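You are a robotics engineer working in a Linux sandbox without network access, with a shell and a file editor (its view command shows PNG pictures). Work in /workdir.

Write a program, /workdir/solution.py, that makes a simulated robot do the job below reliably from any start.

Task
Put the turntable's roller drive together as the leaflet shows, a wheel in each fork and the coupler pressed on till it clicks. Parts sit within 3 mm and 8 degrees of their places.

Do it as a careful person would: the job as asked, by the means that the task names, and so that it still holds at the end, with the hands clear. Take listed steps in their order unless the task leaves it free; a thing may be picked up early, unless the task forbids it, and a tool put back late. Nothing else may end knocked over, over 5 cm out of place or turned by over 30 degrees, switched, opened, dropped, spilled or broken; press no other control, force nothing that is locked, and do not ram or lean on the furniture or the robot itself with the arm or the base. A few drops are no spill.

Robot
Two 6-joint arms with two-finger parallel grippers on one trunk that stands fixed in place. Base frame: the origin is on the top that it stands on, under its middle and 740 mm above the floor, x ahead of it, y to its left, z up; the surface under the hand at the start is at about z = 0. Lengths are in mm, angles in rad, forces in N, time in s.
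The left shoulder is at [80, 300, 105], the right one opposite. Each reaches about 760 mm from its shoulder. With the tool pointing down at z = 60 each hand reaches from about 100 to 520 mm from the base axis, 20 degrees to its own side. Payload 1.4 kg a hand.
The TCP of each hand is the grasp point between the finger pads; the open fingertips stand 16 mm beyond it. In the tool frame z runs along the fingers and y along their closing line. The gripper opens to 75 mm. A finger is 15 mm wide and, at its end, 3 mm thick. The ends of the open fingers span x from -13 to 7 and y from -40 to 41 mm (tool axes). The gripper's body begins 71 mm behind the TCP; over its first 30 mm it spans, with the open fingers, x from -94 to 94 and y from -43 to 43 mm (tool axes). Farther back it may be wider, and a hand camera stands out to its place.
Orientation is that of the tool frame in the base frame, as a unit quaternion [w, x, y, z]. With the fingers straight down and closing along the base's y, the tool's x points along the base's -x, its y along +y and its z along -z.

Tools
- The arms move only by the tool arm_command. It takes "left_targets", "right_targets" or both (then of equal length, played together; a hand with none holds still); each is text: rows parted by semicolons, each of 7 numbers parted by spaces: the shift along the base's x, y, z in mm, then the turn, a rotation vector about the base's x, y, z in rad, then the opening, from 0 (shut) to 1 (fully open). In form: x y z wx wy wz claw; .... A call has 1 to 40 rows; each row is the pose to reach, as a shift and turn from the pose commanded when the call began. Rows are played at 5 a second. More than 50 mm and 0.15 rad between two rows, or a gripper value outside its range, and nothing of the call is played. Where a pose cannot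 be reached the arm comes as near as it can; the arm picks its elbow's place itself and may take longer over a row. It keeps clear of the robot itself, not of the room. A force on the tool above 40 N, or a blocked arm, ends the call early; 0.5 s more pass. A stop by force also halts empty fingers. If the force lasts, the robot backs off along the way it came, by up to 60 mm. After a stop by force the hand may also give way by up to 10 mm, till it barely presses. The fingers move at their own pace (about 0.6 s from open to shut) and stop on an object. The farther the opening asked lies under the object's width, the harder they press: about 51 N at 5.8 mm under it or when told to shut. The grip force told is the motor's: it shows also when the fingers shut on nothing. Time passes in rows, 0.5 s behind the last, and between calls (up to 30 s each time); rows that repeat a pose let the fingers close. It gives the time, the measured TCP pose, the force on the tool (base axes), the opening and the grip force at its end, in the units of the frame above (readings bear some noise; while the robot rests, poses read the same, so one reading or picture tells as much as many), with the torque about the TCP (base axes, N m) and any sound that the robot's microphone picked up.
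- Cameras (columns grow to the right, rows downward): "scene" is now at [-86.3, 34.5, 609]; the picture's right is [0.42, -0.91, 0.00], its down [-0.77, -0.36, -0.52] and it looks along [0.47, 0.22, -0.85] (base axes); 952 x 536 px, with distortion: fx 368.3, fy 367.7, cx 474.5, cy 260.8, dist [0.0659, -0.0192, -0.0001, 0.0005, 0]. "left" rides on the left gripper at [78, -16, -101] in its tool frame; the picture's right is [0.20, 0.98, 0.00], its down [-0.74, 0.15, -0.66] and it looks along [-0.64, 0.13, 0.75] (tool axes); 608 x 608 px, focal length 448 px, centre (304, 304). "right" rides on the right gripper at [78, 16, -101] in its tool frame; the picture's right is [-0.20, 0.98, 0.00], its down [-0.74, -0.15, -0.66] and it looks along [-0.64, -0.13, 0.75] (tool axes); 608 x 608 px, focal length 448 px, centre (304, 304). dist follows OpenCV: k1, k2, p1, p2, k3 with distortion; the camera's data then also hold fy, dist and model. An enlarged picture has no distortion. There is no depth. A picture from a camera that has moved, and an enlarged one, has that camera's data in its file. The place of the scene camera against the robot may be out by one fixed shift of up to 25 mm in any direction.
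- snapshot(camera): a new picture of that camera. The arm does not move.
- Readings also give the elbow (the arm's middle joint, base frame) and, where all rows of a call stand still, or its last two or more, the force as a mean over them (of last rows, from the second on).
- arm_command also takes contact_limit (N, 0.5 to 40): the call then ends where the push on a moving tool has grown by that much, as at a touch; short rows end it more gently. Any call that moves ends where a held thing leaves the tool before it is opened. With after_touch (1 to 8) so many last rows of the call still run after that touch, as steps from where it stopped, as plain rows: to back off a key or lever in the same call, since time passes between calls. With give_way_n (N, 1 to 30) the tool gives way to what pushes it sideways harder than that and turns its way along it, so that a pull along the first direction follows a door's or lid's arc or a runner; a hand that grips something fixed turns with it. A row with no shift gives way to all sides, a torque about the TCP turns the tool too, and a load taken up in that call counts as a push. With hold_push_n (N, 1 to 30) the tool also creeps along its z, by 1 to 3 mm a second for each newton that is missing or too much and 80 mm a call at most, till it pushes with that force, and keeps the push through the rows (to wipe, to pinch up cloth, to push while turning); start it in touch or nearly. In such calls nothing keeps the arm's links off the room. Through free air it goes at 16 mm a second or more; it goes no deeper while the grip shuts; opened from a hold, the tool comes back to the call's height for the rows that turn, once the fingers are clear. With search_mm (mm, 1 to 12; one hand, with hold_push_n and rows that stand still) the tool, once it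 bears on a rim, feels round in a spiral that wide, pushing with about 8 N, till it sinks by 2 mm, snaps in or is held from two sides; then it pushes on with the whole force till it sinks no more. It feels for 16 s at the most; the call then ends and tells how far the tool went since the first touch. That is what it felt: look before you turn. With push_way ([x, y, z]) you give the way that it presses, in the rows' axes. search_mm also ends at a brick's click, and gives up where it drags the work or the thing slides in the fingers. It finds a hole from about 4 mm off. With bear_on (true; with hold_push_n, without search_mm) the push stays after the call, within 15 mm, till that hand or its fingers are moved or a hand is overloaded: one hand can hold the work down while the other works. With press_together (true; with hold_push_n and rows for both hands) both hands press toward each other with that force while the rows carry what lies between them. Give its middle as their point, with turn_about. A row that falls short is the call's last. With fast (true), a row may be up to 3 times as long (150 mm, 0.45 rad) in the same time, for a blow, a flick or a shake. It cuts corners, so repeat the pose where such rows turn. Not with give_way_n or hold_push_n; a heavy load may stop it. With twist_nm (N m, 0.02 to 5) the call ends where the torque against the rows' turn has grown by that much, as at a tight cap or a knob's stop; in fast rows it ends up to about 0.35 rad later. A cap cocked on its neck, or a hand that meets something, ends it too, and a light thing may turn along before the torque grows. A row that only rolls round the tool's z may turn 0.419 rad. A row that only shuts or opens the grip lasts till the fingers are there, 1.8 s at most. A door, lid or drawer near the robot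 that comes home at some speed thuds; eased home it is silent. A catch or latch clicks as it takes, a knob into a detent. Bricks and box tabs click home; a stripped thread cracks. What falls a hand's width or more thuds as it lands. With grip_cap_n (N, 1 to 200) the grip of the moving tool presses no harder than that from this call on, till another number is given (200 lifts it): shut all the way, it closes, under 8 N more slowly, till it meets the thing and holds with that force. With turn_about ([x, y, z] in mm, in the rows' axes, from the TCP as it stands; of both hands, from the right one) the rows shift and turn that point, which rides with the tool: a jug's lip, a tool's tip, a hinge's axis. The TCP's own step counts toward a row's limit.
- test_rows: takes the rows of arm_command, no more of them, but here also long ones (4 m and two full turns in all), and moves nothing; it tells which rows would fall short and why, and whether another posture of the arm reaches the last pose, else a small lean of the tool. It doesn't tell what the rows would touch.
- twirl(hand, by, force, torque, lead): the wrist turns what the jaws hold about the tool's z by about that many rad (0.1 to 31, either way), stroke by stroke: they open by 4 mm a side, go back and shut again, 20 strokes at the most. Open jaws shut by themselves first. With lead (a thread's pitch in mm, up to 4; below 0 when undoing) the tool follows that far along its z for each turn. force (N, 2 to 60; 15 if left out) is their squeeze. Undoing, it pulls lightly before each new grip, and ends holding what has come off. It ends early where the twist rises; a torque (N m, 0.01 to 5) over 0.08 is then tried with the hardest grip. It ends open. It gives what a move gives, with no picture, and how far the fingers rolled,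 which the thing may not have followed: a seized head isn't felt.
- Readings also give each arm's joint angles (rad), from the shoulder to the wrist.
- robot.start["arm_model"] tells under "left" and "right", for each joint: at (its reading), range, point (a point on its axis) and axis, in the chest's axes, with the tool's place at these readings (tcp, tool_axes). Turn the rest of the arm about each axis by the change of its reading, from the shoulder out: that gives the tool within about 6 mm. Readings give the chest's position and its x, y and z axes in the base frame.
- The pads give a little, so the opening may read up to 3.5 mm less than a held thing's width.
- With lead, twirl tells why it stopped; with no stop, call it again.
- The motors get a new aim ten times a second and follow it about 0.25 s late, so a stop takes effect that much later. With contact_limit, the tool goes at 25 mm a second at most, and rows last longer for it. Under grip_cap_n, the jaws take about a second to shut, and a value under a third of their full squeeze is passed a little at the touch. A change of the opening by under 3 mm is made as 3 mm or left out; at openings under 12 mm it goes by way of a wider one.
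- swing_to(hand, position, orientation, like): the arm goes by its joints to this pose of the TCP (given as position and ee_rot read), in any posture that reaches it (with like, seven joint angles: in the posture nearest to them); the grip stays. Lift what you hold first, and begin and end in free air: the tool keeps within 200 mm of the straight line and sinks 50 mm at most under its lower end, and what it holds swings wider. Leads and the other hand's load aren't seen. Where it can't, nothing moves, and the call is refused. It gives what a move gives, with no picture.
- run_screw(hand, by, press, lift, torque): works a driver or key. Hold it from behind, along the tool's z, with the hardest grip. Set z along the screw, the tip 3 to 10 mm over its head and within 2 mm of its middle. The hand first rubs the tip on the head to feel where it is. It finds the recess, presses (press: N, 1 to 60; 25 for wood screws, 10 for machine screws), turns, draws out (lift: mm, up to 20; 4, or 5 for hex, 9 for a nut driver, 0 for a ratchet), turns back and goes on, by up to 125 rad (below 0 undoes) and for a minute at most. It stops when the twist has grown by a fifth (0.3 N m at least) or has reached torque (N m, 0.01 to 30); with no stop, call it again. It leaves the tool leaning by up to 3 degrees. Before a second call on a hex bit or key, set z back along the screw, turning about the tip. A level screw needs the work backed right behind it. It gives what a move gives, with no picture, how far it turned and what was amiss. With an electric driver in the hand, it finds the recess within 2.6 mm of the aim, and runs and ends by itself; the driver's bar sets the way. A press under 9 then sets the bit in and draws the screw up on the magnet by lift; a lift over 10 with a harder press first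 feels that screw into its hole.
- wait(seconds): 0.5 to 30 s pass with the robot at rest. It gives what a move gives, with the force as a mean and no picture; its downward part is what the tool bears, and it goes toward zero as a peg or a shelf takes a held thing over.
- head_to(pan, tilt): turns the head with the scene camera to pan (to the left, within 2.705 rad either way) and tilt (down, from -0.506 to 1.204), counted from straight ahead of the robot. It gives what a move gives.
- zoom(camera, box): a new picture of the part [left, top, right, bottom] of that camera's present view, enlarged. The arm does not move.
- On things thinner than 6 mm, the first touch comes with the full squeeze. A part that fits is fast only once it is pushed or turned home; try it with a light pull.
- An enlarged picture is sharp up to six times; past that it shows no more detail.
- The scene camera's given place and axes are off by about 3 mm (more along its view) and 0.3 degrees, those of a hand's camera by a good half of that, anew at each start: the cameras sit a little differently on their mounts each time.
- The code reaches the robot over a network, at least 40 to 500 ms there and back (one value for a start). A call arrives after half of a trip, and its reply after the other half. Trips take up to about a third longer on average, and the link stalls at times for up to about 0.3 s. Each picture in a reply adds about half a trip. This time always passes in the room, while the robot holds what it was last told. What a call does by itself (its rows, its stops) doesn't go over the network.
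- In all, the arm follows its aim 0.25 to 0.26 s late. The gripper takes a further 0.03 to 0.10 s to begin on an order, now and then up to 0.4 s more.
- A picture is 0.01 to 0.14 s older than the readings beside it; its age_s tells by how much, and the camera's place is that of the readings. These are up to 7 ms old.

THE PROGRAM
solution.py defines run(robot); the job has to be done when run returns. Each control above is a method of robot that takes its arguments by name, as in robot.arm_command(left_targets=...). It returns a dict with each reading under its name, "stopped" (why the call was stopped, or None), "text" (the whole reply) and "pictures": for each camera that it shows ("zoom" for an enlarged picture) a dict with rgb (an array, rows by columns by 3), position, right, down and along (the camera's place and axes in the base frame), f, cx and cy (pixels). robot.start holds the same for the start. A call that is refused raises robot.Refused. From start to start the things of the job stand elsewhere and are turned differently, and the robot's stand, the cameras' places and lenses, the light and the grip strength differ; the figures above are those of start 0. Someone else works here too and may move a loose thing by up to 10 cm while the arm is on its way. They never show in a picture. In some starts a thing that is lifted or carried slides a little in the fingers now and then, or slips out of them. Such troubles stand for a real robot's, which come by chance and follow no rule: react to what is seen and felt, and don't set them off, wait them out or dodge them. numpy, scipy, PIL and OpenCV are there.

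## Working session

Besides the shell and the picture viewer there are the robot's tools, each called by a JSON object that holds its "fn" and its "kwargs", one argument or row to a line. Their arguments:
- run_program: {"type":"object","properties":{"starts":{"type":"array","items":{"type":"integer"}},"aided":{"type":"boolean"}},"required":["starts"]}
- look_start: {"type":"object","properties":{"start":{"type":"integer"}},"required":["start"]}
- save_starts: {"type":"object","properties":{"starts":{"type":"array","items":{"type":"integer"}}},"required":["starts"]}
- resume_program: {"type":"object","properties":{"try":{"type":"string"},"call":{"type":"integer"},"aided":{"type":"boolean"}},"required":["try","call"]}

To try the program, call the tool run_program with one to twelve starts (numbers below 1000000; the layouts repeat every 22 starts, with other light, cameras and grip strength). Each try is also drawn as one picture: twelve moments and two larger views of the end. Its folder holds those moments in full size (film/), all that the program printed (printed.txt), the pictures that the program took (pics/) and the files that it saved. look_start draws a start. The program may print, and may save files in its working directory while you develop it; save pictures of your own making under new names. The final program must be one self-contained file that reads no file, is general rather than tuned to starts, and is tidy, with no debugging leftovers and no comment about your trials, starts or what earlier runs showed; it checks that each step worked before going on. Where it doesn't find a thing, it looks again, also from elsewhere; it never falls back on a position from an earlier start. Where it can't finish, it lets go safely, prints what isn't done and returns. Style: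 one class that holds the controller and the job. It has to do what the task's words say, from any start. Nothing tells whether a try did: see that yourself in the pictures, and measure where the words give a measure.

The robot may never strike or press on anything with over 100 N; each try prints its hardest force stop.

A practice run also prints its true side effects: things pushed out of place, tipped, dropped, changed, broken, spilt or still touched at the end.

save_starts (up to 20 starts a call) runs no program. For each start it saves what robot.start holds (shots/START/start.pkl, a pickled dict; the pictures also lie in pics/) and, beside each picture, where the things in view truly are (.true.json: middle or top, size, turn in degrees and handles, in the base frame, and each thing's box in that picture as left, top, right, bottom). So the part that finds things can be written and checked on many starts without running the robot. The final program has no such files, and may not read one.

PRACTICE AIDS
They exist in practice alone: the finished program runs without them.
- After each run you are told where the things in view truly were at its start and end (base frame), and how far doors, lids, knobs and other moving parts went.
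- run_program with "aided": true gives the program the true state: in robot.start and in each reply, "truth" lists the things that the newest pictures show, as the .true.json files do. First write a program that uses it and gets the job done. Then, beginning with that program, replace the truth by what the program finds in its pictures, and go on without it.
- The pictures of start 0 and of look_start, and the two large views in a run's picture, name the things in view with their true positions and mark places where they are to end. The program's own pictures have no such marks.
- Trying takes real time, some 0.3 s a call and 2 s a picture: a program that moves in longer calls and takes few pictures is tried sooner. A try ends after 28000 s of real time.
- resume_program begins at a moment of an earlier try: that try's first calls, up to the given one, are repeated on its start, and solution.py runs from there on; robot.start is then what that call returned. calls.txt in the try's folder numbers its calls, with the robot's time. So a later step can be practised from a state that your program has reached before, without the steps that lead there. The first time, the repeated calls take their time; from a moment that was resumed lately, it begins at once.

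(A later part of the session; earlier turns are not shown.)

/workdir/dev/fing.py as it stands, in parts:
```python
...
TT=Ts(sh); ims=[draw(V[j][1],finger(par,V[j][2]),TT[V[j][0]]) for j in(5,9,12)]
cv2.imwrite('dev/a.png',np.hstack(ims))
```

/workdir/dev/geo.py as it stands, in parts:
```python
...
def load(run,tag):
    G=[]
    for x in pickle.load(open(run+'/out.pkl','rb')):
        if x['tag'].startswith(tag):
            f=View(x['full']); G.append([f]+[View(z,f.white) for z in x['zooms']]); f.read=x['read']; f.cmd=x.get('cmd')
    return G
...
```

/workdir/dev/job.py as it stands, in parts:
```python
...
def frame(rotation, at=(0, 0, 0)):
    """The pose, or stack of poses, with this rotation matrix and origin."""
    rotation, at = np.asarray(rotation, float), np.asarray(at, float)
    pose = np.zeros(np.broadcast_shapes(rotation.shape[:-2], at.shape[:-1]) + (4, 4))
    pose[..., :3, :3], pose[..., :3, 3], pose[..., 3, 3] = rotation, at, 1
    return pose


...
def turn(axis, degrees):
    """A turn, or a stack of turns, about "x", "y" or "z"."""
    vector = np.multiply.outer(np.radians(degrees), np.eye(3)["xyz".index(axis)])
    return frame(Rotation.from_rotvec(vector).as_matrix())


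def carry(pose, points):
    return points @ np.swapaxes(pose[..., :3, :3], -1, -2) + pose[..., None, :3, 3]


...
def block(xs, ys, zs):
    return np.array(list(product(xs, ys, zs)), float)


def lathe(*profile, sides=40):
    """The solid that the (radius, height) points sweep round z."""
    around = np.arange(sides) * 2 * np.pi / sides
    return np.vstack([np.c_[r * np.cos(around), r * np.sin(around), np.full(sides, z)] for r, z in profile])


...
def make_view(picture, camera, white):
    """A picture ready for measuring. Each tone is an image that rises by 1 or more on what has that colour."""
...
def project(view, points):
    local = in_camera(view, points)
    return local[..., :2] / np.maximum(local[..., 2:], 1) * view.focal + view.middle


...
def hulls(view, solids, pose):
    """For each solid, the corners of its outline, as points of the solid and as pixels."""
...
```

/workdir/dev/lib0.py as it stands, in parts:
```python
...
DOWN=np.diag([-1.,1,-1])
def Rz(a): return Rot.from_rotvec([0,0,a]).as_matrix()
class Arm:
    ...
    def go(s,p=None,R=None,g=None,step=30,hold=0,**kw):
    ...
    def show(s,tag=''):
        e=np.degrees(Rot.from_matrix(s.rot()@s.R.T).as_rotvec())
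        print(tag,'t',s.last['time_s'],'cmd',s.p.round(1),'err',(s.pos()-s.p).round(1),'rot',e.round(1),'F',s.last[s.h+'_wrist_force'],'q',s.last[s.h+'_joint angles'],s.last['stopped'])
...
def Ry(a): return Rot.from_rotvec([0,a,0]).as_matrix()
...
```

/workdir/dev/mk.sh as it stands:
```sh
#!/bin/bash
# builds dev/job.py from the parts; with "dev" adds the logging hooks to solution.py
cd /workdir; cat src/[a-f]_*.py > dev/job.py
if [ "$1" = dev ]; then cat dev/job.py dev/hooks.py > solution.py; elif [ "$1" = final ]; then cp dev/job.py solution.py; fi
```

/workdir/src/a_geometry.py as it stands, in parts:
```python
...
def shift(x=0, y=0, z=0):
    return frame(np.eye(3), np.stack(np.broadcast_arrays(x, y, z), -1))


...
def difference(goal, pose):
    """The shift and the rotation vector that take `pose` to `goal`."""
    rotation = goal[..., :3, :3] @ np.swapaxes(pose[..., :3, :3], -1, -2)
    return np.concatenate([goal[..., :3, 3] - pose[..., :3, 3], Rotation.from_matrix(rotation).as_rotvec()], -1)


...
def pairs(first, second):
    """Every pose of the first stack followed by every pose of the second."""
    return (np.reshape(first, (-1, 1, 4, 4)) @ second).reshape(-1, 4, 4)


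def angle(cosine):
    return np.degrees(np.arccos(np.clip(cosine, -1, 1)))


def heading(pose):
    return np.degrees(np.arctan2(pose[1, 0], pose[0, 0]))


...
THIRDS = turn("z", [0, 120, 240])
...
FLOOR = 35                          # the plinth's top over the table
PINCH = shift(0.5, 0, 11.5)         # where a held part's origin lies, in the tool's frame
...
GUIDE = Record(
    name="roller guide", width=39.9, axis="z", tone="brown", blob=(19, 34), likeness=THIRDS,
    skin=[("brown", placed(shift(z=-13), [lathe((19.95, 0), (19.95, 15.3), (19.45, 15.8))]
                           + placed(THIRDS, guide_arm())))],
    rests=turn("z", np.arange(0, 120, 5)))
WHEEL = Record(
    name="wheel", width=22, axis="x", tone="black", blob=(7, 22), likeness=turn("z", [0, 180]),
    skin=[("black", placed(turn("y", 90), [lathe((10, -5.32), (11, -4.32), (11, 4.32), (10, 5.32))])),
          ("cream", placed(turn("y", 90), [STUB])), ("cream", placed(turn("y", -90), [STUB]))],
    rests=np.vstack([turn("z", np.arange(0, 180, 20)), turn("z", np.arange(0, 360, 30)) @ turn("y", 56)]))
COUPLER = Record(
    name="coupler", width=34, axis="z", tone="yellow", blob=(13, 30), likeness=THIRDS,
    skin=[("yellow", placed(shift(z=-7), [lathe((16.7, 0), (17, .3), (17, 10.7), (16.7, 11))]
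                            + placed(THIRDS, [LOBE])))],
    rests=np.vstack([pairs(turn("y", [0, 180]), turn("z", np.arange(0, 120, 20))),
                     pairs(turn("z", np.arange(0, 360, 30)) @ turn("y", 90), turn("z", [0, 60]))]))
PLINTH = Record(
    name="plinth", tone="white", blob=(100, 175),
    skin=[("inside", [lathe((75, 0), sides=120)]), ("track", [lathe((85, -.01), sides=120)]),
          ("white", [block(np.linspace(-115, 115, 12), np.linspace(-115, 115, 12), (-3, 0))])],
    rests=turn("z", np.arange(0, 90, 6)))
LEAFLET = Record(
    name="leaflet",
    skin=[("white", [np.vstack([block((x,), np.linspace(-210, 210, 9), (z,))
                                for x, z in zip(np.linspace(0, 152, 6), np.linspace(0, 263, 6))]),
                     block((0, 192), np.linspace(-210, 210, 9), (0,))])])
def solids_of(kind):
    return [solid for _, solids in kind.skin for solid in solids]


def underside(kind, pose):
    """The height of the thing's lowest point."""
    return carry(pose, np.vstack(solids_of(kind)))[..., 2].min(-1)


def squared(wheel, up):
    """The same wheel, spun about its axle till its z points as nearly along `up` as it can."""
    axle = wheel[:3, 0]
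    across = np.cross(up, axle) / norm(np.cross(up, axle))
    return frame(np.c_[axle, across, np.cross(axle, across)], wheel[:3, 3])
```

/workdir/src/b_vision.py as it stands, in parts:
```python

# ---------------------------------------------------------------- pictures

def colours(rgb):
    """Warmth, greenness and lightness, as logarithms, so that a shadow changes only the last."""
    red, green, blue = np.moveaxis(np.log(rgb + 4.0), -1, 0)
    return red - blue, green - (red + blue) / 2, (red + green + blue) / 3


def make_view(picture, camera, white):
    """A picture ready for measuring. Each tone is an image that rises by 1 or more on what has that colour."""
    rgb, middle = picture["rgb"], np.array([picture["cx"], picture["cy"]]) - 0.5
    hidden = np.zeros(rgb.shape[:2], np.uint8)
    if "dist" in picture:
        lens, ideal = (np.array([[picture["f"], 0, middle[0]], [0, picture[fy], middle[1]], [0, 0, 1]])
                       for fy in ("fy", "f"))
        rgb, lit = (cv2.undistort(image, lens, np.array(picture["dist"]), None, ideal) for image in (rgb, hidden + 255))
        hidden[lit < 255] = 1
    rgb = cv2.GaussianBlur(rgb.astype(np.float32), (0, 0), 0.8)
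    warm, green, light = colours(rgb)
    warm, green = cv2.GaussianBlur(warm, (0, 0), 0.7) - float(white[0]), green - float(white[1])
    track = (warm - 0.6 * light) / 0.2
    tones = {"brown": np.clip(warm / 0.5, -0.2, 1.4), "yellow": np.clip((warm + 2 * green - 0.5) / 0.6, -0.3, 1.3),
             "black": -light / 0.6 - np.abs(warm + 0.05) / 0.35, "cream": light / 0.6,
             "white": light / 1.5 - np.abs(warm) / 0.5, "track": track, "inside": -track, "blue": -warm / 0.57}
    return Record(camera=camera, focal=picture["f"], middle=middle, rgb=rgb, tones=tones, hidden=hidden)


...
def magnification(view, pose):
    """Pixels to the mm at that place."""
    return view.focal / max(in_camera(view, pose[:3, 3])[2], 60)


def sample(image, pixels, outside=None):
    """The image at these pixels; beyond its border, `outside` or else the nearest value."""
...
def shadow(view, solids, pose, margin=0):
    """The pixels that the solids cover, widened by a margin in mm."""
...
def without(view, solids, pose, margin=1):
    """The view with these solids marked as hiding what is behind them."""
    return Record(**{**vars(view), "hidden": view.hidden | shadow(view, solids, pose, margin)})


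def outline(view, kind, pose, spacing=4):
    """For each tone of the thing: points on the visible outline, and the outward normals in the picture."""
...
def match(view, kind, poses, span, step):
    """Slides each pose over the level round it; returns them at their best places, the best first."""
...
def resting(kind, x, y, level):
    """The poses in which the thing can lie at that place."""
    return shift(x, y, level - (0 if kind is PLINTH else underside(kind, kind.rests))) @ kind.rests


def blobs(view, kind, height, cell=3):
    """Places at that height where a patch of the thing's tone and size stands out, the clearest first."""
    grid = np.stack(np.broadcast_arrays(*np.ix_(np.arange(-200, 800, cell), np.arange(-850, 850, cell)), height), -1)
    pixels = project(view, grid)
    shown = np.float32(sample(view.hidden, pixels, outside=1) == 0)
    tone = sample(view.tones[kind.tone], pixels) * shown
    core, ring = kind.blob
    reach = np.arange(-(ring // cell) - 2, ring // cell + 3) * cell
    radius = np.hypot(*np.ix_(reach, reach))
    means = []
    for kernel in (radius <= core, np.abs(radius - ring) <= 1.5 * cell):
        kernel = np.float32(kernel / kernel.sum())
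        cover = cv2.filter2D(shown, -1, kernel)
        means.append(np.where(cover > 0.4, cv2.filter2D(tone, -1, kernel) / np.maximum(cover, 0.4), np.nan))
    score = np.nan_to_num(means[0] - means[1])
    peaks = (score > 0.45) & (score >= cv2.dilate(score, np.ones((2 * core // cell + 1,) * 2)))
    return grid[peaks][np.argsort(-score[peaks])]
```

```bash
cd /workdir; cat > solution.py <<'E'
import sys,os
sys.path.insert(0,'/workdir/dev')
from lib0 import *
def run(robot):
    a=Arm(robot,'left'); out=[]
    a.go(a.p+[-100,0,0])
    robot.swing_to(hand='left',position=[270,250,130],orientation=[0,0,1,0]); a.p=np.array([270,250,130.]); a.R=DOWN
    def tr(name,ps,R):
        w=Rot.from_matrix(R@a.R.T).as_rotvec()
        txt='; '.join(' '.join('%.3f'%v for v in list(np.array(p)-a.p)+list(w)+[.5]) for p in ps)
        print(name,robot.test_rows(left_targets=txt)['text'][:700])
    a.go([220,130,130],Rz(-.8)@DOWN)
    # wrist side toward the mast, hand coming along -x
    for z in(10,70,130):
        tr('body toward -y, z%d: y=%s'%(z,'200-5k'),[[0,200-5*k,z] for k in range(30)],Rz(-np.pi/2)@DOWN) if False else None
    for z in(10,100):
        tr('A yaw-90 x=160-5k y=44 z%d'%z,[[160-5*k,44,z] for k in range(30)],Rz(-np.pi/2)@DOWN)
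        tr('B yaw-180 x=200-5k y=0 z%d'%z,[[200-5*k,0,z] for k in range(30)],Rz(-np.pi*.99)@DOWN)
        tr('C yaw0 x=200-5k y=16 z%d'%z,[[200-5*k,-16,z] for k in range(30)],DOWN)
    for p,yaw,t in(([150,130,190],-125,45),([150,130,260],-125,75),([190,40,190],-160,45)):
        R=Rz(np.radians(yaw))@Ry(-np.radians(t))@DOWN
        r=a.go(p,R); print(r['stopped'],r['left_position'],r['left_joint angles'])
        s=robot.snapshot(camera='left')['pictures']['left']
        out.append(({k:v for k,v in r.items() if k!='pictures'},s))
    pickle.dump((robot.start['arm_model'],out),open('out.pkl','wb'))
E
```

```text
(no output)
```

{"fn": "run_program", "kwargs": {
  "starts": [3]
}}

```text
start 3: the program ran to its end; ended at 11 s after 15 calls; force stops 0; side effects: none; picture: runs/010_start3/film.png
truly, at the start (base frame, mm): turntable plinth middle [315.0, 259.0, 30.0], turned -98.0 degrees; roller guide middle [247.0, 548.0, 8.0], turned 101.0 degrees; turntable wheel middle [88.0, 36.0, 11.0], turned 41.0 degrees; turntable wheel middle [373.0, -129.0, 11.0], turned -4.0 degrees; turntable wheel middle [255.0, 60.0, 11.0], turned -4.0 degrees; drive coupler middle [285.0, -46.0, 9.0], turned -101.0 degrees; leaflet middle [588.0, 300.0, 133.0], turned -90.0 degrees; wheel rest middle [232.0, -85.0, 4.0], turned -90.0 degrees
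truly, at the end (base frame, mm): turntable plinth middle [315.0, 259.0, 30.0], turned -98.0 degrees; roller guide middle [247.0, 548.0, 8.0], turned 101.0 degrees; turntable wheel middle [88.0, 36.0, 11.0], turned 41.0 degrees; turntable wheel middle [373.0, -129.0, 11.0], turned -4.0 degrees; drive coupler middle [285.0, -46.0, 9.0], turned -101.0 degrees; wheel rest middle [232.0, -85.0, 4.0], turned -90.0 degrees
A yaw-90 x=160-5k y=44 z10 left hand would fall short: row 12, 13, 14, 15, 16, 17, 18, 19, 20, 21, 22, 23, 24, 25, 26, 27, 28, 29, 30 (row 12: the arm would meet the robot's body; short by 6.0 mm and 0.0 rad; no clear posture reaches the last pose from here)
B yaw-180 x=200-5k y=0 z10 left hand would fall short: row 16, 17, 18, 19, 20, 21, 22, 23, 24, 25, 26, 27, 28, 29, 30 (row 16: the arm would meet the robot's body; short by 3.0 mm and 0.0 rad; no clear posture reaches the last pose from here)
C yaw0 x=200-5k y=16 z10 left hand would fall short: row 28, 29, 30 (row 28: the arm would meet the robot's body; short by 7.0 mm and 0.0 rad; no clear posture reaches the last pose from here; it does with the tool turned by [0.0, 0.262, 0.0] rad about the base axes)
A yaw-90 x=160-5k y=44 z100 left hand would fall short: row 22, 23, 24, 25, 26, 27, 28, 29, 30 (row 22: the arm would meet the robot's body; short by 7.0 mm and 0.0 rad; no clear posture reaches the last pose from here)
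B yaw-180 x=200-5k y=0 z100 left hand would fall short: row 24, 25, 26, 27, 28, 29, 30 (row 24: the arm would meet the robot's body; short by 6.0 mm and 0.0 rad; no clear posture reaches the last pose from here; it does with the tool turned by [-0.384, 0.367, 0.0] rad about the base axes)
C yaw0 x=200-5k y=16 z100 every row is in reach
None [152.2, 130.6, 185.5] [0.635, -0.372, 0.0, 1.944, 1.527, 0.817, -1.482]
None [151.4, 129.4, 186.2] [0.634, -0.372, 0.0, 1.944, 1.527, 0.808, -1.482]
None [187.9, 43.3, 120.7] [1.101, 0.054, 0.0, 1.763, 1.335, 1.302, -1.641]
```

```bash
cd /workdir; cat > /tmp/t.py <<'E'
import sys,pickle,json,time; sys.path.insert(0,'/workdir/dev')
from job import *
m,out=pickle.load(open('runs/010_start3/out.pkl','rb')); ims=[]
for r,p in out:
    v=make_view(p,frame(np.array([p['right'],p['down'],p['along']]).T,p['position']),(0,0))
    im=np.clip((p['rgb'][...,::-1]/255.)**.6*300,0,255).astype('uint8').copy()
    for S in(lathe((55,0),(55,15)),carry(turn('y',-8),block((-20,20),(-20,20),np.arange(0,450,30)))):
        for _,px in hulls(v,[S],np.eye(4)): cv2.polylines(im,[np.int32(px)],True,(0,255,0),1)
    for z in range(0,300,50): cv2.putText(im,'.%d'%z,tuple(np.int32(project(v,np.array([0,0,z])))),0,.4,(0,255,255))
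    ims.append(im)
cv2.imwrite('dev/a.png',np.hstack(ims))
E
python3 /tmp/t.py
```

```text
(no output)
```

View /workdir/dev/a.png

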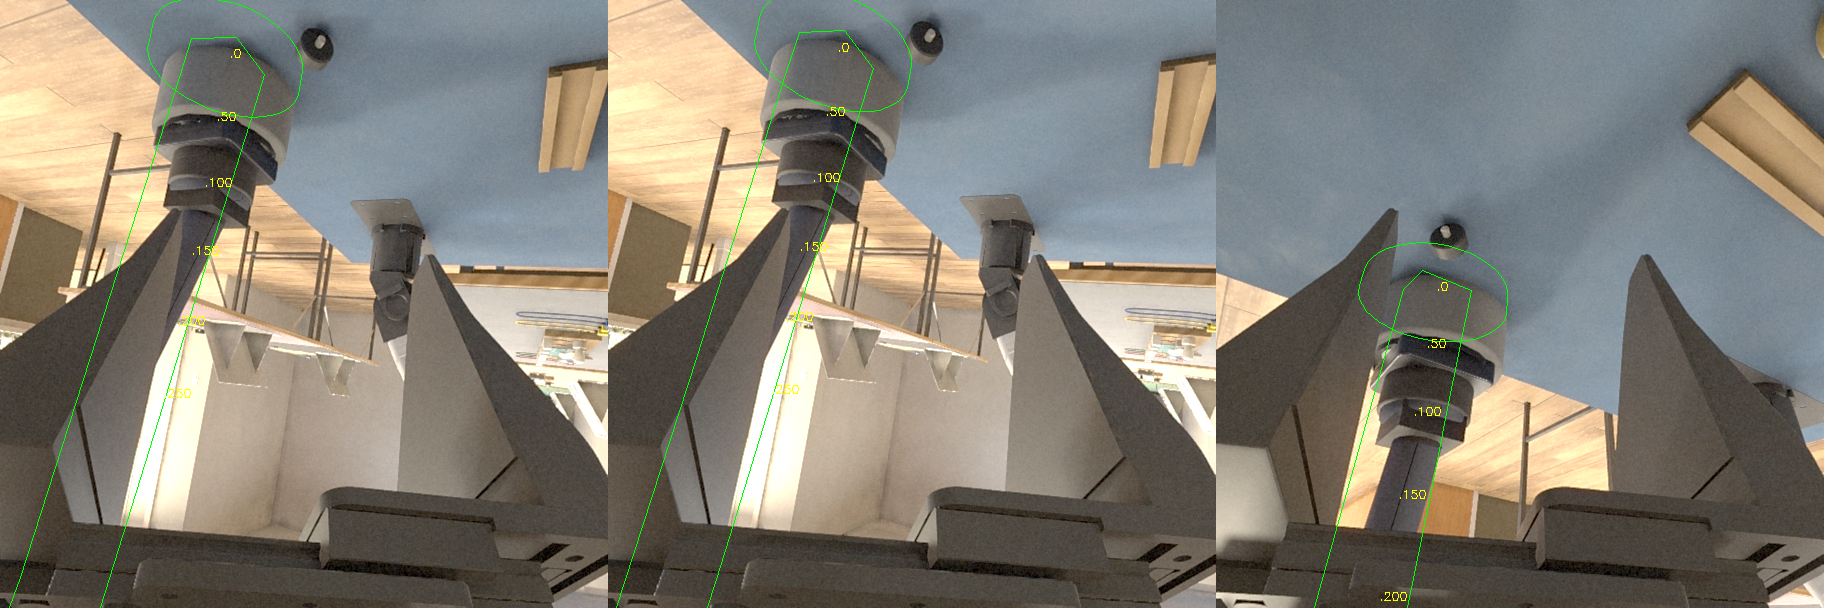

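```bash
cd /workdir/src; python3 - <<'E'
s=open('b_vision.py').read()
a=s.index('def blobs(')
s=s[:a]+'''def recognise(views, kind, place, level, span):
    """The pose of a thing that lies within `span` of the place, and how well the pictures bear it out."""
    step = max(1.5, span / 8)
    trials = match(views[-1], kind, resting(kind, place[0], place[1], level), span, step)[:4]
    return max((fit(views, kind, pose, 8, 6, 2 * step) for pose in trials), key=lambda result: result[1])


def plan_view(view, tone, height):
    """The tone and its visibility on a grid over the table, as if all that is seen lay at that height."""
    pixels = project(view, TABLE_GRID + (0, 0, height))
    return sample(view.tones[tone], pixels), np.float32(sample(view.hidden, pixels, outside=1) == 0)


def blobs(view, kind, level):
    """Places on that level where a patch of the part's tone and size stands alone, the clearest first."""
    tone, shown = plan_view(view, kind.tone, level + 10)
    core, ring = kind.blob
    x, y = np.mgrid[-45:46:CELL, -45:46:CELL]
    radius, sector = np.hypot(x, y), np.floor(np.arctan2(y, x) * 3 / np.pi) % 6

    def mean(image, area):
        kernel = np.float32(area / area.sum())
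        cover = cv2.filter2D(shown, -1, kernel)
        return np.where(cover > 0.4, cv2.filter2D(image * shown, -1, kernel) / np.maximum(cover, 0.4), np.nan)

    band = np.abs(radius - ring) <= 1.5 * CELL
    inner = mean(tone, radius <= core)
    contrast = np.nan_to_num(inner - mean(tone, band))
    alone = np.nan_to_num(inner - np.fmax.reduce([mean(tone, band & (sector == k)) for k in range(6)]))
    peaks = (contrast > 0.4) & (contrast >= cv2.dilate(contrast, np.ones((2 * core // CELL + 1,) * 2)))
    if level == 0:
        peaks &= mean(plan_view(view, "blue", 10)[0], band) > 0.3
    return (TABLE_GRID[peaks] + (0, 0, level + 10))[np.argsort(-(alone + 0.2 * contrast)[peaks])]

'''
s=s.replace('''# ---------------------------------------------------------------- pictures
''','''# ---------------------------------------------------------------- pictures

CELL = 3
TABLE_GRID = np.moveaxis(np.mgrid[-200:800:CELL, -850:850:CELL, :1][..., 0], 0, -1).astype(float)

''')
open('b_vision.py','w').write(s)
s=open('a_geometry.py').read()
s=s.replace('name="plinth", tone="white", blob=(100, 175),','name="plinth",').replace('np.arange(0, 90, 6)','np.arange(0, 90, 9)')
open('a_geometry.py','w').write(s)
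E
cat > c_arms.py <<'E'

# ---------------------------------------------------------------- arms

JOINTS = [0, 1, 3, 4, 5, 6]
FRICTION_LAG = np.array([[4.5, 13, 9, 9.5, 9, 6], [4.5, 7, 9, 9.5, 9, 6]]) / 1000     # rad, turning back and on
FULL_OPENING = 75
HOVER = 50

# Obstacles are upright boxes: a pose, the half sizes, and a radius by which the box grows sideways.
MAST = [(shift(z=40), (0, 0, 40), 62), (shift(z=90), (0, 0, 17), 40), (turn("y", -8), (0, 0, 650), 22)]
ARM_BASES = [(shift(60, y, 70), (0, 0, 70), 48) for y in (300, -300)]


def make_arm(start, side):
    """An arm's kinematics and its state. A posture is its joint readings plus their estimated errors, `bias`."""
    model, picture = start["arm_model"][side], start["pictures"][side]
    axes, chest = np.array(model["axis"])[JOINTS], np.array(start["chest position"])
    tool = frame(Rotation.from_quat(np.roll(start[side + "_ee_rot"], -1)).as_matrix(), start[side + "_position"])
    return Record(side=side, axes=axes / norm(axes, axis=1)[:, None], points=np.array(model["point"])[JOINTS] + chest,
                  zero=np.array(model["at"])[JOINTS], limits=np.array(model["range"])[JOINTS].T,
                  tool=frame(Rotation.from_matrix(np.transpose(model["tool_axes"])).as_matrix(), model["tcp"] + chest),
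                  eye=inv(tool) @ camera_pose(picture), calibrated=False,
                  bias=np.zeros(6), doubt=np.eye(6) * np.radians(1.5) ** 2,
                  reading=None, command=None, width=FULL_OPENING, opening=FULL_OPENING, load=None)


def camera_pose(picture):
    axes = np.transpose([picture["right"], picture["down"], picture["along"]])
    return frame(Rotation.from_matrix(axes).as_matrix(), picture["position"])


def links(arm, postures):
    """How each link has moved from where the arm's model has it."""
    frames = [np.eye(4)]
    for axis, point, change in zip(arm.axes, arm.points, np.transpose(postures - arm.zero)):
        rotation = Rotation.from_rotvec(np.multiply.outer(change, axis)).as_matrix()
        frames.append(frames[-1] @ frame(rotation, point - rotation @ point))
    return frames[1:]


def posture_of(arm):
    return arm.reading + arm.bias


def tool_of(arm, postures=None):
    return links(arm, posture_of(arm) if postures is None else postures)[-1] @ arm.tool


def jacobian(arm, frames, point):
    """The shift and turn of a point that rides with the tool, for a turn of each joint."""
    columns = []
    for link, axis, pivot in zip(frames, arm.axes, arm.points):
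        axis = link[..., :3, :3] @ axis
        columns.append(np.concatenate([np.cross(axis, point - carry(link, pivot[None])[..., 0, :]), axis], -1))
    return np.stack(columns, -1)


def solve(arm, tools, postures=None):
    """Postures for a stack of tool poses, and whether each pose is reached."""
    low, high = arm.limits + arm.bias + [[0.03], [-0.03]]
    if postures is None:
        out = carry(tools, np.array([[-44.0, 0, 0]]))[:, 0] - arm.points[0]
        bearing = np.arctan2(out[:, 1], out[:, 0])
        roll = (np.arctan2(-tools[:, 0, 1], tools[:, 1, 1]) - bearing + np.pi) % (2 * np.pi) - np.pi
        postures = np.c_[-bearing, np.tile([0.5, 1.5, 1.1, np.pi / 2], (len(tools), 1)), roll]
    scale = np.r_[1, 1, 1, 200, 200, 200]
    for _ in range(15):
        postures = np.clip(postures, low, high)
        frames = links(arm, postures)
        now = frames[-1] @ arm.tool
        miss = difference(tools, now) * scale
        if np.abs(miss).max() < 0.02:
            break
        slopes = jacobian(arm, frames, now[:, :3, 3]) * scale[:, None]
        back = np.swapaxes(slopes, 1, 2)
        step = np.linalg.solve(back @ slopes + 10 * np.eye(6), back @ miss[..., None])[..., 0]
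        postures = postures + step / np.maximum(1, np.abs(step).max(1, keepdims=True) / 0.5)
    return np.clip(postures, low, high), norm(miss, axis=1) < 0.5


def arm_spheres(arm, postures):
    """Spheres that cover the gripper's body, its camera, the wrist and the forearm: centres and radii."""
    frames = links(arm, postures)
    hand = np.array([(x, y, -86, 26) for x in (-72, -44, -16) for y in (-24, 24)]
                    + [(-44, 0, -125, 33), (-44, 0, -165, 33), (30, 0, -108, 14), (*arm.eye[:3, 3], 19)])
    forearm = arm.points[2] + np.outer([0.2, 0.45, 0.7, 1], arm.points[3] - arm.points[2])
    centres = [carry(frames[5] @ arm.tool, hand[:, :3]), carry(frames[3], arm.points[4:5] + 12 * arm.axes[4]),
               carry(frames[2], forearm)]
    return np.concatenate(centres, -2), np.r_[hand[:, 3], 38, 70, 60, 50, 42]


def finger_points(opening):
    """Points along the fingers' edges, in the tool's frame."""
    corners = np.vstack(fingers(opening))
    return np.unique(np.vstack([corners] + [piece[-4:] * share + piece[-8:-4] * (1 - share)
                                            for piece in fingers(opening) for share in (0.33, 0.67)]), axis=0)


def gaps(points, obstacles):
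    """Each point's distance from the nearest obstacle."""
    nearest = np.inf
    for pose, half, radius in obstacles:
        beyond = np.maximum(np.abs((points - pose[:3, 3]) @ pose[:3, :3]) - half, 0)
        sideways = np.maximum(np.hypot(beyond[..., 0], beyond[..., 1]) - radius, 0)
        nearest = np.minimum(nearest, np.hypot(sideways, beyond[..., 2]))
    return nearest


def skew(kind, held):
    """By how many degrees a part, posed in the tool's frame, is turned from the way in which it is best held."""
    return angle(np.abs(held[..., 0, 0]) if kind is WHEEL else -held[..., 2, 2])


def lean(tools):
    return angle(-tools[..., 2, 2])

E
cat > d_control.py <<'E'

STEPS = [(GUIDE, 0), (WHEEL, 0), (WHEEL, 1), (WHEEL, 2), (COUPLER, 0)]
GRIP_FORCE = 25


class Assembler:
    """The controller and the job. A step that goes wrong raises RuntimeError and is tried afresh."""

    def __init__(self, robot):
        self.robot = robot
        self.arms = [make_arm(robot.start, side) for side in ("left", "right")]
        self.main = self.arms[0]
        self.white = {}
        for camera, picture in robot.start["pictures"].items():
            warm, green, _ = colours(cv2.blur(picture["rgb"], (5, 5)))
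            known, tint = (warm < np.percentile(warm, 20), 0.58) if camera == "scene" else (np.s_[540:600, 150:500], 0.06)
            self.white[camera] = np.median(warm[known]) + tint, np.median(green[known])
        self.scene_error = np.eye(4)
        self.plinth = self.leaflet = self.guide = self.overview = None
        self.seated = {}
        self.read(robot.start)

    # ------------------------------------------------------------ moving

    def read(self, reply):
        for arm in self.arms:
            arm.reading = np.array(reply[arm.side + "_joint angles"])[JOINTS]
            arm.width = reply[arm.side + "_grip_width"]

    def play(self, arm, commands, **options):
        """Sends joint commands as rows, and returns the reply."""
        if arm.command is None:
            here = tool_of(arm, arm.reading)
            self.read(self.robot.swing_to(
                hand=arm.side, position=here[:3, 3].tolist(), like=np.insert(arm.reading, 2, 0).tolist(),
                orientation=np.roll(Rotation.from_matrix(here[:3, :3]).as_quat(), 1).tolist()))
            arm.command = solve(arm, here[None], arm.reading[None])[0][0]
        rows = difference(tool_of(arm, commands), tool_of(arm, arm.command))
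        text = "; ".join(" ".join(f"{value:.5f}" for value in (*row, arm.opening / FULL_OPENING)) for row in rows)
        reply = self.robot.arm_command(**{arm.side + "_targets": text}, **options)
        self.read(reply)
        arm.command = None if reply["stopped"] or "hold_push_n" in options else commands[-1]
        if arm.load and arm.width < arm.load.kind.width - 6:
            name, arm.load = arm.load.kind.name, None
            raise RuntimeError(f"the {name} slipped out of the fingers")
        return reply

    def follow(self, arm, postures, pace=30):
        """Moves through the postures at `pace` mm a row. Each joint's command leads it by what friction holds back."""
        path = [posture_of(arm)]
        for posture in postures:
            step = difference(tool_of(arm, posture), tool_of(arm, path[-1]))
            rows = max(norm(step[:3]) / pace, norm(step[3:]) / 0.08, np.abs(posture - path[-1]).max() / 0.08)
            path += list(np.linspace(path[-1], posture, int(rows) + 2)[1:])
        ways = np.clip(np.diff(path, axis=0) / 0.001, -1, 1)
        lead = np.where(ways < 0, *FRICTION_LAG)
        if arm.command is not None and len(ways) == 1:
            lead = np.clip(np.sign(ways) * (arm.command - arm.reading), lead, 2.5 * lead)
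        commands = path[1:] - arm.bias + ways * lead
        for first in range(0, len(commands), 30):
            reply = self.play(arm, commands[first:first + 30])
            if reply["stopped"]:
                raise RuntimeError(f"the {arm.side} arm was stopped: {reply['stopped']}")

    def reach(self, arm, tool, tolerance=2.0, pace=12):
        """A short, straight move, repeated till the readings put the pinch within the tolerance of its goal."""
        posture, reached = solve(arm, tool[None], posture_of(arm)[None])
        if not reached[0]:
            raise RuntimeError(f"the {arm.side} arm cannot reach its goal")
        for _ in range(5):
            self.follow(arm, posture, pace)
            miss = difference(tool @ PINCH, tool_of(arm) @ PINCH)
            if norm(miss[:3] * (1, 1, 0.6)) < tolerance:
                break

    def rise(self, arm, height, pace=12):
        self.follow(arm, solve(arm, shift(z=[height]) @ tool_of(arm), posture_of(arm)[None])[0], pace)

    def grip(self, arm, opening, **options):
        arm.opening = opening
        self.play(arm, np.tile(arm.reading if arm.command is None else arm.command, (2, 1)), **options)

    # ------------------------------------------------------------ planning

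    def crowding(self, arm, postures, opening, passing=False):
        """How near the arm comes to things in each posture: 0 with room to spare, 1 in touch."""
        tips = finger_points(opening)
        obstacles = MAST + ARM_BASES + [(shift(z=22 * passing - 500), (2000, 2000, 500), 0)]
        if self.plinth is not None:
            base = shift(*self.plinth[:2, 3]) @ turn("z", heading(self.plinth))
            obstacles += [(base, (115, 115, FLOOR), 0), (base, (0, 0, FLOOR + 25), 12)]
            obstacles += [(base, (0, 0, FLOOR + 22), 110), (base, (0, 0, FLOOR + 34), 20)] * passing
        if self.leaflet is not None:
            obstacles.append((self.leaflet @ turn("y", 30) @ shift(60, 0, 152), (65, 215, 157), 0))
        for other in self.arms:
            if other is not arm:
                obstacles += [(shift(*centre), (0, 0, radius), radius)
                              for centre, radius in zip(*arm_spheres(other, posture_of(other)))]
        if arm.load and passing:
            tips = np.vstack([tips, carry(arm.load.held, np.vstack(solids_of(arm.load.kind))[::7])])
        centres, radii = arm_spheres(arm, postures)
        margins = 16 if passing else np.interp(tips[:, 2], (-30, 10), (12, 2))
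        return np.maximum((1 - gaps(carry(tool_of(arm, postures), tips), obstacles) / margins).max(1),
                          (1 - (gaps(centres, obstacles) - radii) / 26).max(1)).clip(0)

    def rate(self, arm, tools, opening, hover=HOVER):
        """How awkward it is to come down on each tool pose (infinite if impossible), and the postures above them."""
        low, reached = solve(arm, tools)
        high, reached_high = solve(arm, shift(z=hover) @ tools, low)
        costs = np.full(len(tools), np.inf)
        fine = reached & reached_high
        if fine.any():
            both = np.vstack([low[fine], high[fine]])
            play = np.abs(both[:, None] - arm.bias - arm.limits).min((1, 2)).reshape(2, -1).min(0)
            crowd = self.crowding(arm, both, opening).reshape(2, -1).max(0)
            cost = lean(tools[fine]) ** 2 / 20 + 60 * crowd ** 2 + 200 * (0.18 - play).clip(0) + low[fine, 5] ** 2
            costs[fine] = np.where((crowd < 0.62) & (play > 0.06), cost, np.inf)
        return costs, high

    def travel(self, arm, goal):
        """Goes to a posture by the shortest clear route, rising and drawing the hand in as far as that takes."""
        ends = np.array([posture_of(arm), goal])
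        tools = tool_of(arm, ends)
        out = carry(tools, np.array([[-44.0, 0, -165]]))[:, 0] - arm.points[0]
        radii = norm(out[:, :2], axis=1)
        routes = []
        for extra, radius, rolls in product((0, 20, 45, 75), (1000, 320, 250, 190), ((0, 1), (0, 0), (1, 1))):
            up = shift(z=np.maximum(tools[:, 2, 3], tools[:, 2, 3].min() + extra) - tools[:, 2, 3]) @ tools
            inward = np.minimum(radius / radii - 1, 0)
            routes.append(np.vstack([up, shift(*(out[:, :2] * inward[:, None]).T) @ up]))
        count = len(routes)
        vias = solve(arm, np.vstack(routes), np.tile(ends, (2 * count, 1)))[0].reshape(count, 4, 6)
        vias[1::3, 3, 5], vias[2::3, 2, 5] = vias[1::3, 2, 5], vias[2::3, 3, 5]
        corners = np.concatenate([np.tile(ends[0], (count, 1, 1)), vias[:, [0, 2, 3, 1]], np.tile(goal, (count, 1, 1))], 1)
        shares = np.r_[np.linspace(0, 1, 3)[1:], np.linspace(1, 2, 7)[1:], np.linspace(2, 3, 13)[1:],
                       np.linspace(3, 4, 7)[1:], np.linspace(4, 5, 3)[1:]]
        blend = np.array([np.interp(shares, range(6), row) for row in np.eye(6)]).T
        paths = (blend @ corners).reshape(-1, 6)
        poses = tool_of(arm, paths)
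        poses[:, 2, 3] = (tool_of(arm, corners.reshape(-1, 6))[:, 2, 3].reshape(count, 6) @ blend.T).ravel()
        paths = solve(arm, poses, paths)[0].reshape(count, -1, 6)
        crowd = self.crowding(arm, paths[:, 1:-2].reshape(-1, 6), arm.width, passing=True).reshape(count, -1).max(1)
        length = np.abs(np.diff(corners, axis=1)) @ (1, 1, 1, 0.5, 0.5, 0.3)
        best = np.argmin(length.sum(1) + 12 * crowd ** 2)
        if crowd[best] > 0.85:
            raise RuntimeError(f"the {arm.side} arm has no clear route")
        route = [ends[0]]
        for posture in paths[best]:
            if np.abs(posture - route[-1]).max() > 0.04:
                route.append(posture)
        self.follow(arm, route[1:-1] + [goal], pace=18 if arm.load else 35)

    def park(self, arm, bearing=0):
        """Draws the hand in, on a bearing in degrees that counts outward from straight ahead."""
        spot = shift(*arm.points[0, :2]) @ turn("z", [bearing * np.sign(arm.points[0, 1])]) @ shift(190, 0, 125)
        goal = solve(arm, spot @ DOWN)[0][0]
        if np.abs(goal - posture_of(arm)).max() > 0.1:
            self.travel(arm, goal)

E
cat > e_seeing.py <<'E'
    # ------------------------------------------------------------ looking

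    def picture(self, arm=None, box=None):
        """A view from an arm's camera, in which its fingers count as hiding things, or else from the scene camera."""
        camera = arm.side if arm else "scene"
        reply = self.robot.zoom(camera=camera, box=box) if box else self.robot.snapshot(camera=camera)
        picture = reply["pictures"]["zoom" if box else camera]
        if not arm:
            return make_view(picture, self.scene_error @ camera_pose(picture), self.white[camera])
        view = make_view(picture, tool_of(arm) @ arm.eye, self.white[camera])
        view = without(view, [block((-40, 40), (19, 40), (50,))], view.camera, 0)
        return without(view, fingers(arm.width), tool_of(arm)) if arm.calibrated else view

    def close_up(self, view, arm, place, radius):
        """An enlarged view of what lies within the radius of a place in the view."""
        size = np.array(view.hidden.shape[::-1])
        half = np.clip(radius * magnification(view, shift(*place)), size[1] / 12, size[1] / 2) * size / size[1]
        middle = project(view, place) - view.middle
        middle = middle * (1 + view.bulge * (middle ** 2).sum() / view.focal ** 2) + view.middle
        middle = np.clip(middle, half, size - half)
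        return self.picture(arm, [int(value) for value in (*(middle - half), *(middle + half))])

    def calibrate(self, arm):
        """Finds where the hand's camera truly sits, from its view of the open fingers."""
        tool, view = tool_of(arm), self.picture(arm)
        views = [view, self.close_up(view, arm, carry(tool, np.array([[-5.0, 0, 0]]))[0], 50)]
        seen, support = fit(views, Record(skin=[("black", fingers(arm.width))]), tool, 2, 0.1, reach=4)
        if support < 0.4:
            raise RuntimeError(f"the {arm.side} camera does not make out the fingers")
        arm.eye, arm.calibrated = inv(seen) @ tool @ arm.eye, True

    def learn(self, arm, pose, too_high, spread):
        """Corrects the joint readings by a thing that is known to lie level; returns the correction for its pose.

        `spread` tells how exactly its height (mm) and its slopes about its own x and y (degrees) were measured."""
        before = tool_of(arm)
        slopes = jacobian(arm, links(arm, posture_of(arm)), pose[:3, 3])
        slopes = np.vstack([slopes[2], pose[:3, :2].T @ slopes[3:]])
        miss = np.r_[-too_high, pose[:3, :2].T @ np.cross(pose[:3, 2], (0, 0, 1))]
        doubt = arm.doubt + np.eye(6) * np.radians(0.1) ** 2
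        noise = np.diag(np.r_[spread[0], np.radians(spread[1:])] ** 2)
        gain = doubt @ slopes.T @ inv(slopes @ doubt @ slopes.T + noise)
        arm.bias, arm.doubt = arm.bias + gain @ miss, doubt - gain @ slopes @ doubt
        return tool_of(arm) @ inv(before)

    def see_plinth(self, arm, search=False):
        """Measures the plinth, and the guide on it, with the hand's camera; returns the view."""
        view = self.picture(arm)
        bare = without(view, solids_of(arm.load.kind), tool_of(arm) @ arm.load.held, 3) if arm.load else view
        pose, support = (self.plinth, 0) if search else fit([bare], PLINTH, self.plinth, 4, 1.5, reach=4)
        if support < 0.55:
            trials = match(bare, PLINTH, shift(z=np.arange(-15, 16, 5)) @ self.plinth, 40, 2.5)[:3]
            pose, support = max((fit([bare], PLINTH, trial, 8, 4, reach=8) for trial in trials), key=lambda r: r[1])
            if support < 0.45:
                self.plinth = None
                raise RuntimeError("the plinth is not where it was seen")
        correction = self.learn(arm, pose, pose[2, 3] - FLOOR, (0.3, 0.15, 0.15))
        view.camera = bare.camera = correction @ view.camera
        self.plinth = correction @ pose
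        return view

    def supports(self, view):
        """The table and the plinth's top, each with a view in which all else is hidden, the seated parts too."""
        if self.leaflet is not None:
            view = without(view, solids_of(LEAFLET), self.leaflet, 8)
        for (kind, _), seat in self.seated.items():
            if kind != GUIDE.name:
                view = without(view, [lathe((14, -12), (14, 12))], shift(*(self.plinth @ seat)[:3, 3]), 2)
        top = shadow(view, solids_of(PLINTH)[2:], self.plinth)
        return [(0, Record(**{**vars(view), "hidden": view.hidden | top})),
                (FLOOR, Record(**{**vars(view), "hidden": view.hidden | (1 - top)}))]

    def spot(self, kind, view, arm=None, near=None):
        """The pose of a loose part of that kind in the view, or None."""
        places = [place for level, part in self.supports(view) for place in blobs(part, kind, level)[:4 if level == 0 else 2]]
        if near is not None:
            places = sorted((place for place in places if norm(place[:2] - near[:2]) < 150),
                            key=lambda place: norm(place[:2] - near[:2]))
        for place in places:
            close = self.close_up(view, arm, place, kind.reach + 20)
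            pose, support = recognise([close], kind, place, place[2] - 10, 12)
            if support > 0.62:
                return pose
        return None

    def lookouts(self):
        """Scene views: first as things stand, then with the head and the arms turned this way and that."""
        yield self.picture()
        for own, other in ((0, 0), (-45, 0), (50, -40)):
            for arm in self.arms:
                self.park(arm, own if arm is self.main else other)
            for pan in np.array([0.6, -0.6]) * np.sign(self.main.points[0, 1]):
                self.read(self.robot.head_to(pan=pan, tilt=1.05))
                yield self.picture()

    def find_plinth(self):
        """Finds the plinth and the leaflet behind it, and has the nearer arm take a close look."""
        for view in self.lookouts():
            trials = [pose for y in (-280, 0, 280) for pose in match(view, PLINTH, resting(PLINTH, 300, y, FLOOR), 150, 6)[:2]]
            pose, support = max((fit([view], PLINTH, trial, 25, (0.3, 0.3, 8), reach=8) for trial in trials), key=lambda r: r[1])
            if support > 0.55:
                break
        else:
            raise RuntimeError("the plinth is not to be seen")
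        drop = shift(z=FLOOR - pose[2, 3])
        self.scene_error, view.camera, pose = drop @ self.scene_error, drop @ view.camera, drop @ pose
        bare = without(view, solids_of(PLINTH), pose, 5)
        trials = [trial for y in (-80, 40, 160) for trial in
                  match(bare, LEAFLET, shift(pose[0, 3] + 190, pose[1, 3] + y) @ turn("z", np.arange(-60, 61, 6)), 66, 6)[:2]]
        self.leaflet = max((fit([bare], LEAFLET, trial, (10, 30, 0.5), (0.3, 0.3, 5), reach=8) for trial in trials),
                           key=lambda r: r[1])[0]
        self.plinth = pose = pose @ turn("z", 90 * round((heading(self.leaflet) - heading(pose)) / 90))
        arm = self.main = min(self.arms, key=lambda arm: norm(arm.points[0, :2] - pose[:2, 3]))
        self.visit(arm, pairs(shift(*pose[:2, 3], 105), turn("z", np.arange(0, 360, 15))) @ shift(-20) @ DOWN, 25)
        if not arm.calibrated:
            self.calibrate(arm)
        self.see_plinth(arm, search=True)
        slip = shift(*(self.plinth - pose)[:2, 3])
        self.scene_error, self.leaflet = slip @ self.scene_error, slip @ self.leaflet

    def find(self, kind):
        """Looks for a loose part, with the scene camera and then with the hands' cameras."""
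        for view in self.lookouts():
            pose = self.spot(kind, view)
            if pose is not None:
                self.overview = view
                return pose
        raise RuntimeError(f"no loose {kind.name} is to be seen")

E
cat > f_job.py <<'E'
    # ------------------------------------------------------------ handling

    def visit(self, arm, tools, hover=HOVER, extra=0):
        """Travels to above the least awkward of the tool poses; returns which it is."""
        costs, postures = self.rate(arm, tools, arm.width, hover)
        best = np.argmin(costs + extra)
        if np.isinf((costs + extra)[best]):
            raise RuntimeError(f"the {arm.side} arm has no clear posture for its next step")
        self.travel(arm, postures[best])
        return best

    def seats(self, kind, number):
        """The poses that a part may end in."""
        if kind is WHEEL:
            return self.plinth @ self.guide @ THIRDS[number] @ shift(80.1, 0, -2) @ kind.likeness
        return self.plinth @ (shift(z=13) if kind is GUIDE else shift(z=23) @ turn("z", -90)) @ kind.likeness

    def plan_grasp(self, arm, kind, pose, seats):
        """The least awkward grasp: its cost, the tool's pose in the part's frame, and the posture above it."""
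        holds = pairs(turn(kind.axis, np.arange(0, 360, 10)), turn("y", np.arange(-180, 180, 7.5))) @ DOWN @ inv(PINCH)
        tools = pose @ holds
        lift = (underside(kind, pose) + kind.tip_floor - carry(tools, finger_points(kind.width + 12))[..., 2].min(1)).clip(0)
        keep = (lean(tools) < 48) & (np.abs(tools[:, 2, 1]) < 0.37) & (lift < 5)
        tools = shift(z=lift[keep]) @ tools[keep]
        holds = inv(pose) @ tools
        costs, postures = self.rate(arm, tools, kind.width + 12)
        costs += 3 * lift[keep] + skew(kind, inv(holds)) ** 2 / 20 + 40 * np.abs(tools[:, 2, 1])
        costs += 2 * np.abs(postures[:, 5] - posture_of(arm)[5])
        if arm is self.main:
            onward = self.rate(arm, pairs(seats, holds), kind.width)[0].reshape(len(seats), -1).min(0)
            costs += np.minimum(onward, 30)
        best = np.argmin(costs)
        return costs[best], holds[best], postures[best]

    def descend(self, arm, aim, stages):
        """Comes down on the tool pose that `aim` measures anew after each move.

        A stage is a height over that pose and the miss allowed there."""
        goal = aim()
        for height, tolerance in stages:
            for _ in range(6):
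                self.reach(arm, shift(z=height) @ goal, 0.8 * tolerance)
                goal = aim()
                miss = difference(shift(z=height) @ goal @ PINCH, tool_of(arm) @ PINCH)
                if norm(miss[:3] * (1, 1, 0.6)) < tolerance and norm(miss[3:]) < 0.04:
                    break
            else:
                if norm(miss[:3] * (1, 1, 0.6)) > 2 * tolerance:
                    raise RuntimeError("the hand does not come to its mark")
        return goal

    def settle(self, arm, kind, pose):
        """Puts a part's measured pose into its usual form, and learns from it if it lies plainly on the table."""
        if kind is WHEEL:
            pose = squared(pose, (0, 0, 1))
        if angle(pose[2, 2]) < 9 and abs(underside(kind, pose)) < 20:
            pose = self.learn(arm, pose, underside(kind, pose), kind.spread) @ pose
        return pose

    def pick(self, arm, kind, pose, seats):
        """Grasps the part that was seen at that pose, and lifts it."""
        self.grip(arm, kind.width + 14 if arm.calibrated else FULL_OPENING)
        for _ in range(4):
            cost, hold, posture = self.plan_grasp(arm, kind, pose, seats)
            if np.isinf(cost):
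                raise RuntimeError(f"the {arm.side} hand has no way to grasp the {kind.name}")
            self.travel(arm, posture)
            if not arm.calibrated:
                self.calibrate(arm)
                self.grip(arm, kind.width + 14)
            view = self.picture(arm)
            pose = self.spot(kind, view, arm, near=pose[:3, 3])
            if pose is None:
                raise RuntimeError(f"the {kind.name} is no longer where it was seen")
            pose = self.settle(arm, kind, pose)
            cost, hold, posture = self.plan_grasp(arm, kind, pose, seats)
            if np.isfinite(cost) and np.abs(posture - posture_of(arm)).max() < 0.2:
                break
        else:
            raise RuntimeError(f"the hand does not come over the {kind.name}")

        def aim():
            nonlocal pose
            view.camera = tool_of(arm) @ arm.eye
            pose, support = fit([self.close_up(view, arm, pose[:3, 3], kind.reach + 10)], kind, pose, 3, 2)
            if support < 0.6:
                raise RuntimeError(f"the {kind.name} is no longer where it was seen")
            pose = self.settle(arm, kind, pose)
            return pose @ hold

        self.descend(arm, aim, ((22, 4), (0, 1.2)))
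        held = inv(tool_of(arm)) @ pose
        self.grip(arm, 0, grip_cap_n=GRIP_FORCE)
        if abs(arm.width - kind.width + 1) > 4:
            raise RuntimeError(f"the fingers did not close on the {kind.name}")
        arm.load = Record(kind=kind, held=shift(y=-held[1, 3]) @ held)
        self.rise(arm, 42)
        self.see_load(arm, view)

    def see_load(self, arm, view):
        """Measures how the part now lies in the fingers; returns the enlarged view of it."""
        kind, tool = arm.load.kind, tool_of(arm)
        view.camera = tool @ arm.eye
        pose = tool @ arm.load.held
        close = self.close_up(view, arm, pose[:3, 3], kind.reach + 12)
        best = fit([close], kind, pose, (2, 0.3, 2) if kind is WHEEL else 2, 3, reach=2)
        if best[1] < 0.7:
            trials = tool @ pairs(shift(*block((-4, 0, 4), (0,), (-3, 0, 3, 6)).T) @ PINCH, turn("y", [-20, 0, 20]))
            trials = trials @ inv(PINCH) @ arm.load.held
            best = max([best] + [fit([close], kind, trial, 3, 8) for trial in match(close, kind, trials, 0, 2)[:5]],
                       key=lambda r: r[1])
        if best[1] < 0.5:
            raise RuntimeError(f"the {kind.name} is not to be made out in the fingers")
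        arm.load.held = inv(tool) @ best[0]
        if kind is WHEEL:
            arm.load.held = squared(arm.load.held, (0, 0, -1))
        return close

    def release(self, arm):
        """Opens the fingers a little and rises clear."""
        opening, arm.load = arm.load.kind.width + 10, None
        self.grip(arm, opening)
        self.rise(arm, 48)

    def set_down(self, arm):
        """Stands the held part, as upright as the arm allows, on a bare spot that suits the main arm."""
        kind = arm.load.kind
        blue, shown = plan_view(self.overview, "blue", 0)
        room = cv2.distanceTransform(np.uint8((blue > 0.6) & (shown > 0)), cv2.DIST_L2, 5)[::10, ::10] * CELL
        spots = TABLE_GRID[::10, ::10]
        fuss = (np.abs(norm(spots[..., :2] - self.main.points[0, :2], axis=-1) - 330) / 6
                + norm(spots[..., :2] - tool_of(arm)[:2, 3], axis=-1) / 15 + (kind.reach + 70 - room).clip(0) / 2)
        order = np.argsort(np.where(room > kind.reach + 25, fuss, np.inf), axis=None)[:25]
        spots, fuss = spots.reshape(-1, 3)[order], fuss.ravel()[order]
        poses = pairs(shift(*spots.T) @ shift(z=-underside(kind, np.eye(4))), turn("z", np.arange(0, 360, 30)))
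        onward = self.rate(self.main, poses @ DOWN @ inv(PINCH), kind.width + 12)[0].reshape(len(spots), -1)
        onward = np.minimum(onward, np.roll(onward, 6, 1)) if kind is WHEEL else onward * 0 + onward.min(1)[:, None]
        tools = poses @ inv(arm.load.held)
        goal = tools[self.visit(arm, tools, 40, np.nan_to_num(onward + fuss[:, None], nan=np.inf).ravel())]
        self.reach(arm, shift(z=10) @ goal)
        self.follow(arm, solve(arm, shift(z=[-3]) @ goal, posture_of(arm)[None])[0], pace=4)
        self.release(arm)

    def fetch(self, kind, seats):
        """Ends with a part of that kind held squarely in the main hand, by way of the table if need be."""
        for _ in range(5):
            pose = self.find(kind)
            if kind is WHEEL:
                pose = squared(pose, (0, 0, 1))
            arm = min(self.arms, key=lambda arm: self.plan_grasp(arm, kind, pose, seats)[0] + 70 * (arm is not self.main))
            if arm is not self.main:
                self.park(self.main)
            self.pick(arm, kind, pose, seats)
            if arm is self.main and skew(kind, arm.load.held) < 17:
                return
            self.set_down(arm)
            self.park(arm)
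        raise RuntimeError(f"the {kind.name} does not come squarely into the hand")

    def see_guide(self, views):
        """Measures how the guide lies on the plinth."""
        pose, support = fit(views, GUIDE, self.plinth @ self.guide, (1.5, 1.5, 0.3), (0.3, 0.3, 3))
        if support < 0.5:
            raise RuntimeError("the roller guide is not where it was put")
        self.guide = inv(self.plinth) @ pose

    def insert(self, kind, number):
        """Brings the held part to its seat and lets go of it there."""
        arm = self.main
        which = self.visit(arm, self.seats(kind, number) @ inv(arm.load.held))

        def aim():
            view = self.see_plinth(arm)
            close = self.see_load(arm, view)
            if kind is WHEEL:
                self.see_guide([without(part, solids_of(kind), tool_of(arm) @ arm.load.held) for part in (view, close)])
            return self.seats(kind, number)[which] @ inv(arm.load.held)

        goal = self.descend(arm, aim, kind.stages)
        if kind is COUPLER:
            self.press(arm, goal)
        self.release(arm)

    def press(self, arm, goal):
        self.reach(arm, shift(z=6) @ goal)
        for force in (5, 12, 20, 30):
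            reply = self.play(arm, np.tile(arm.reading if arm.command is None else arm.command, (15, 1)), hold_push_n=force)
            print(reply["text"])
            if "click" in reply["text"]:
                break

    def is_seated(self, kind, number):
        """Looks from where the hand is whether the part sits in its place."""
        arm = self.main
        view = self.see_plinth(arm)
        seat = self.seats(kind, number)[0]
        close = self.close_up(view, arm, seat[:3, 3], kind.reach + 15)
        pose, support = fit([close], kind, seat, 2, 4)
        off = inv(seat) @ pose
        print(kind.name, number, 'support', support, difference(off, np.eye(4)) * [1, 1, 1, 57, 57, 57])
        if support < 0.5 or norm(off[:3, 3]) > 2:
            return False
        if kind is GUIDE:
            self.guide = inv(self.plinth) @ pose
        self.seated[kind.name, number] = inv(self.plinth) @ pose
        return True

    def let_go(self):
        for arm in self.arms:
            if arm.load:
                self.set_down(arm)
            elif tool_of(arm)[2, 3] < 95:
                self.rise(arm, 40)

    # ------------------------------------------------------------ the job

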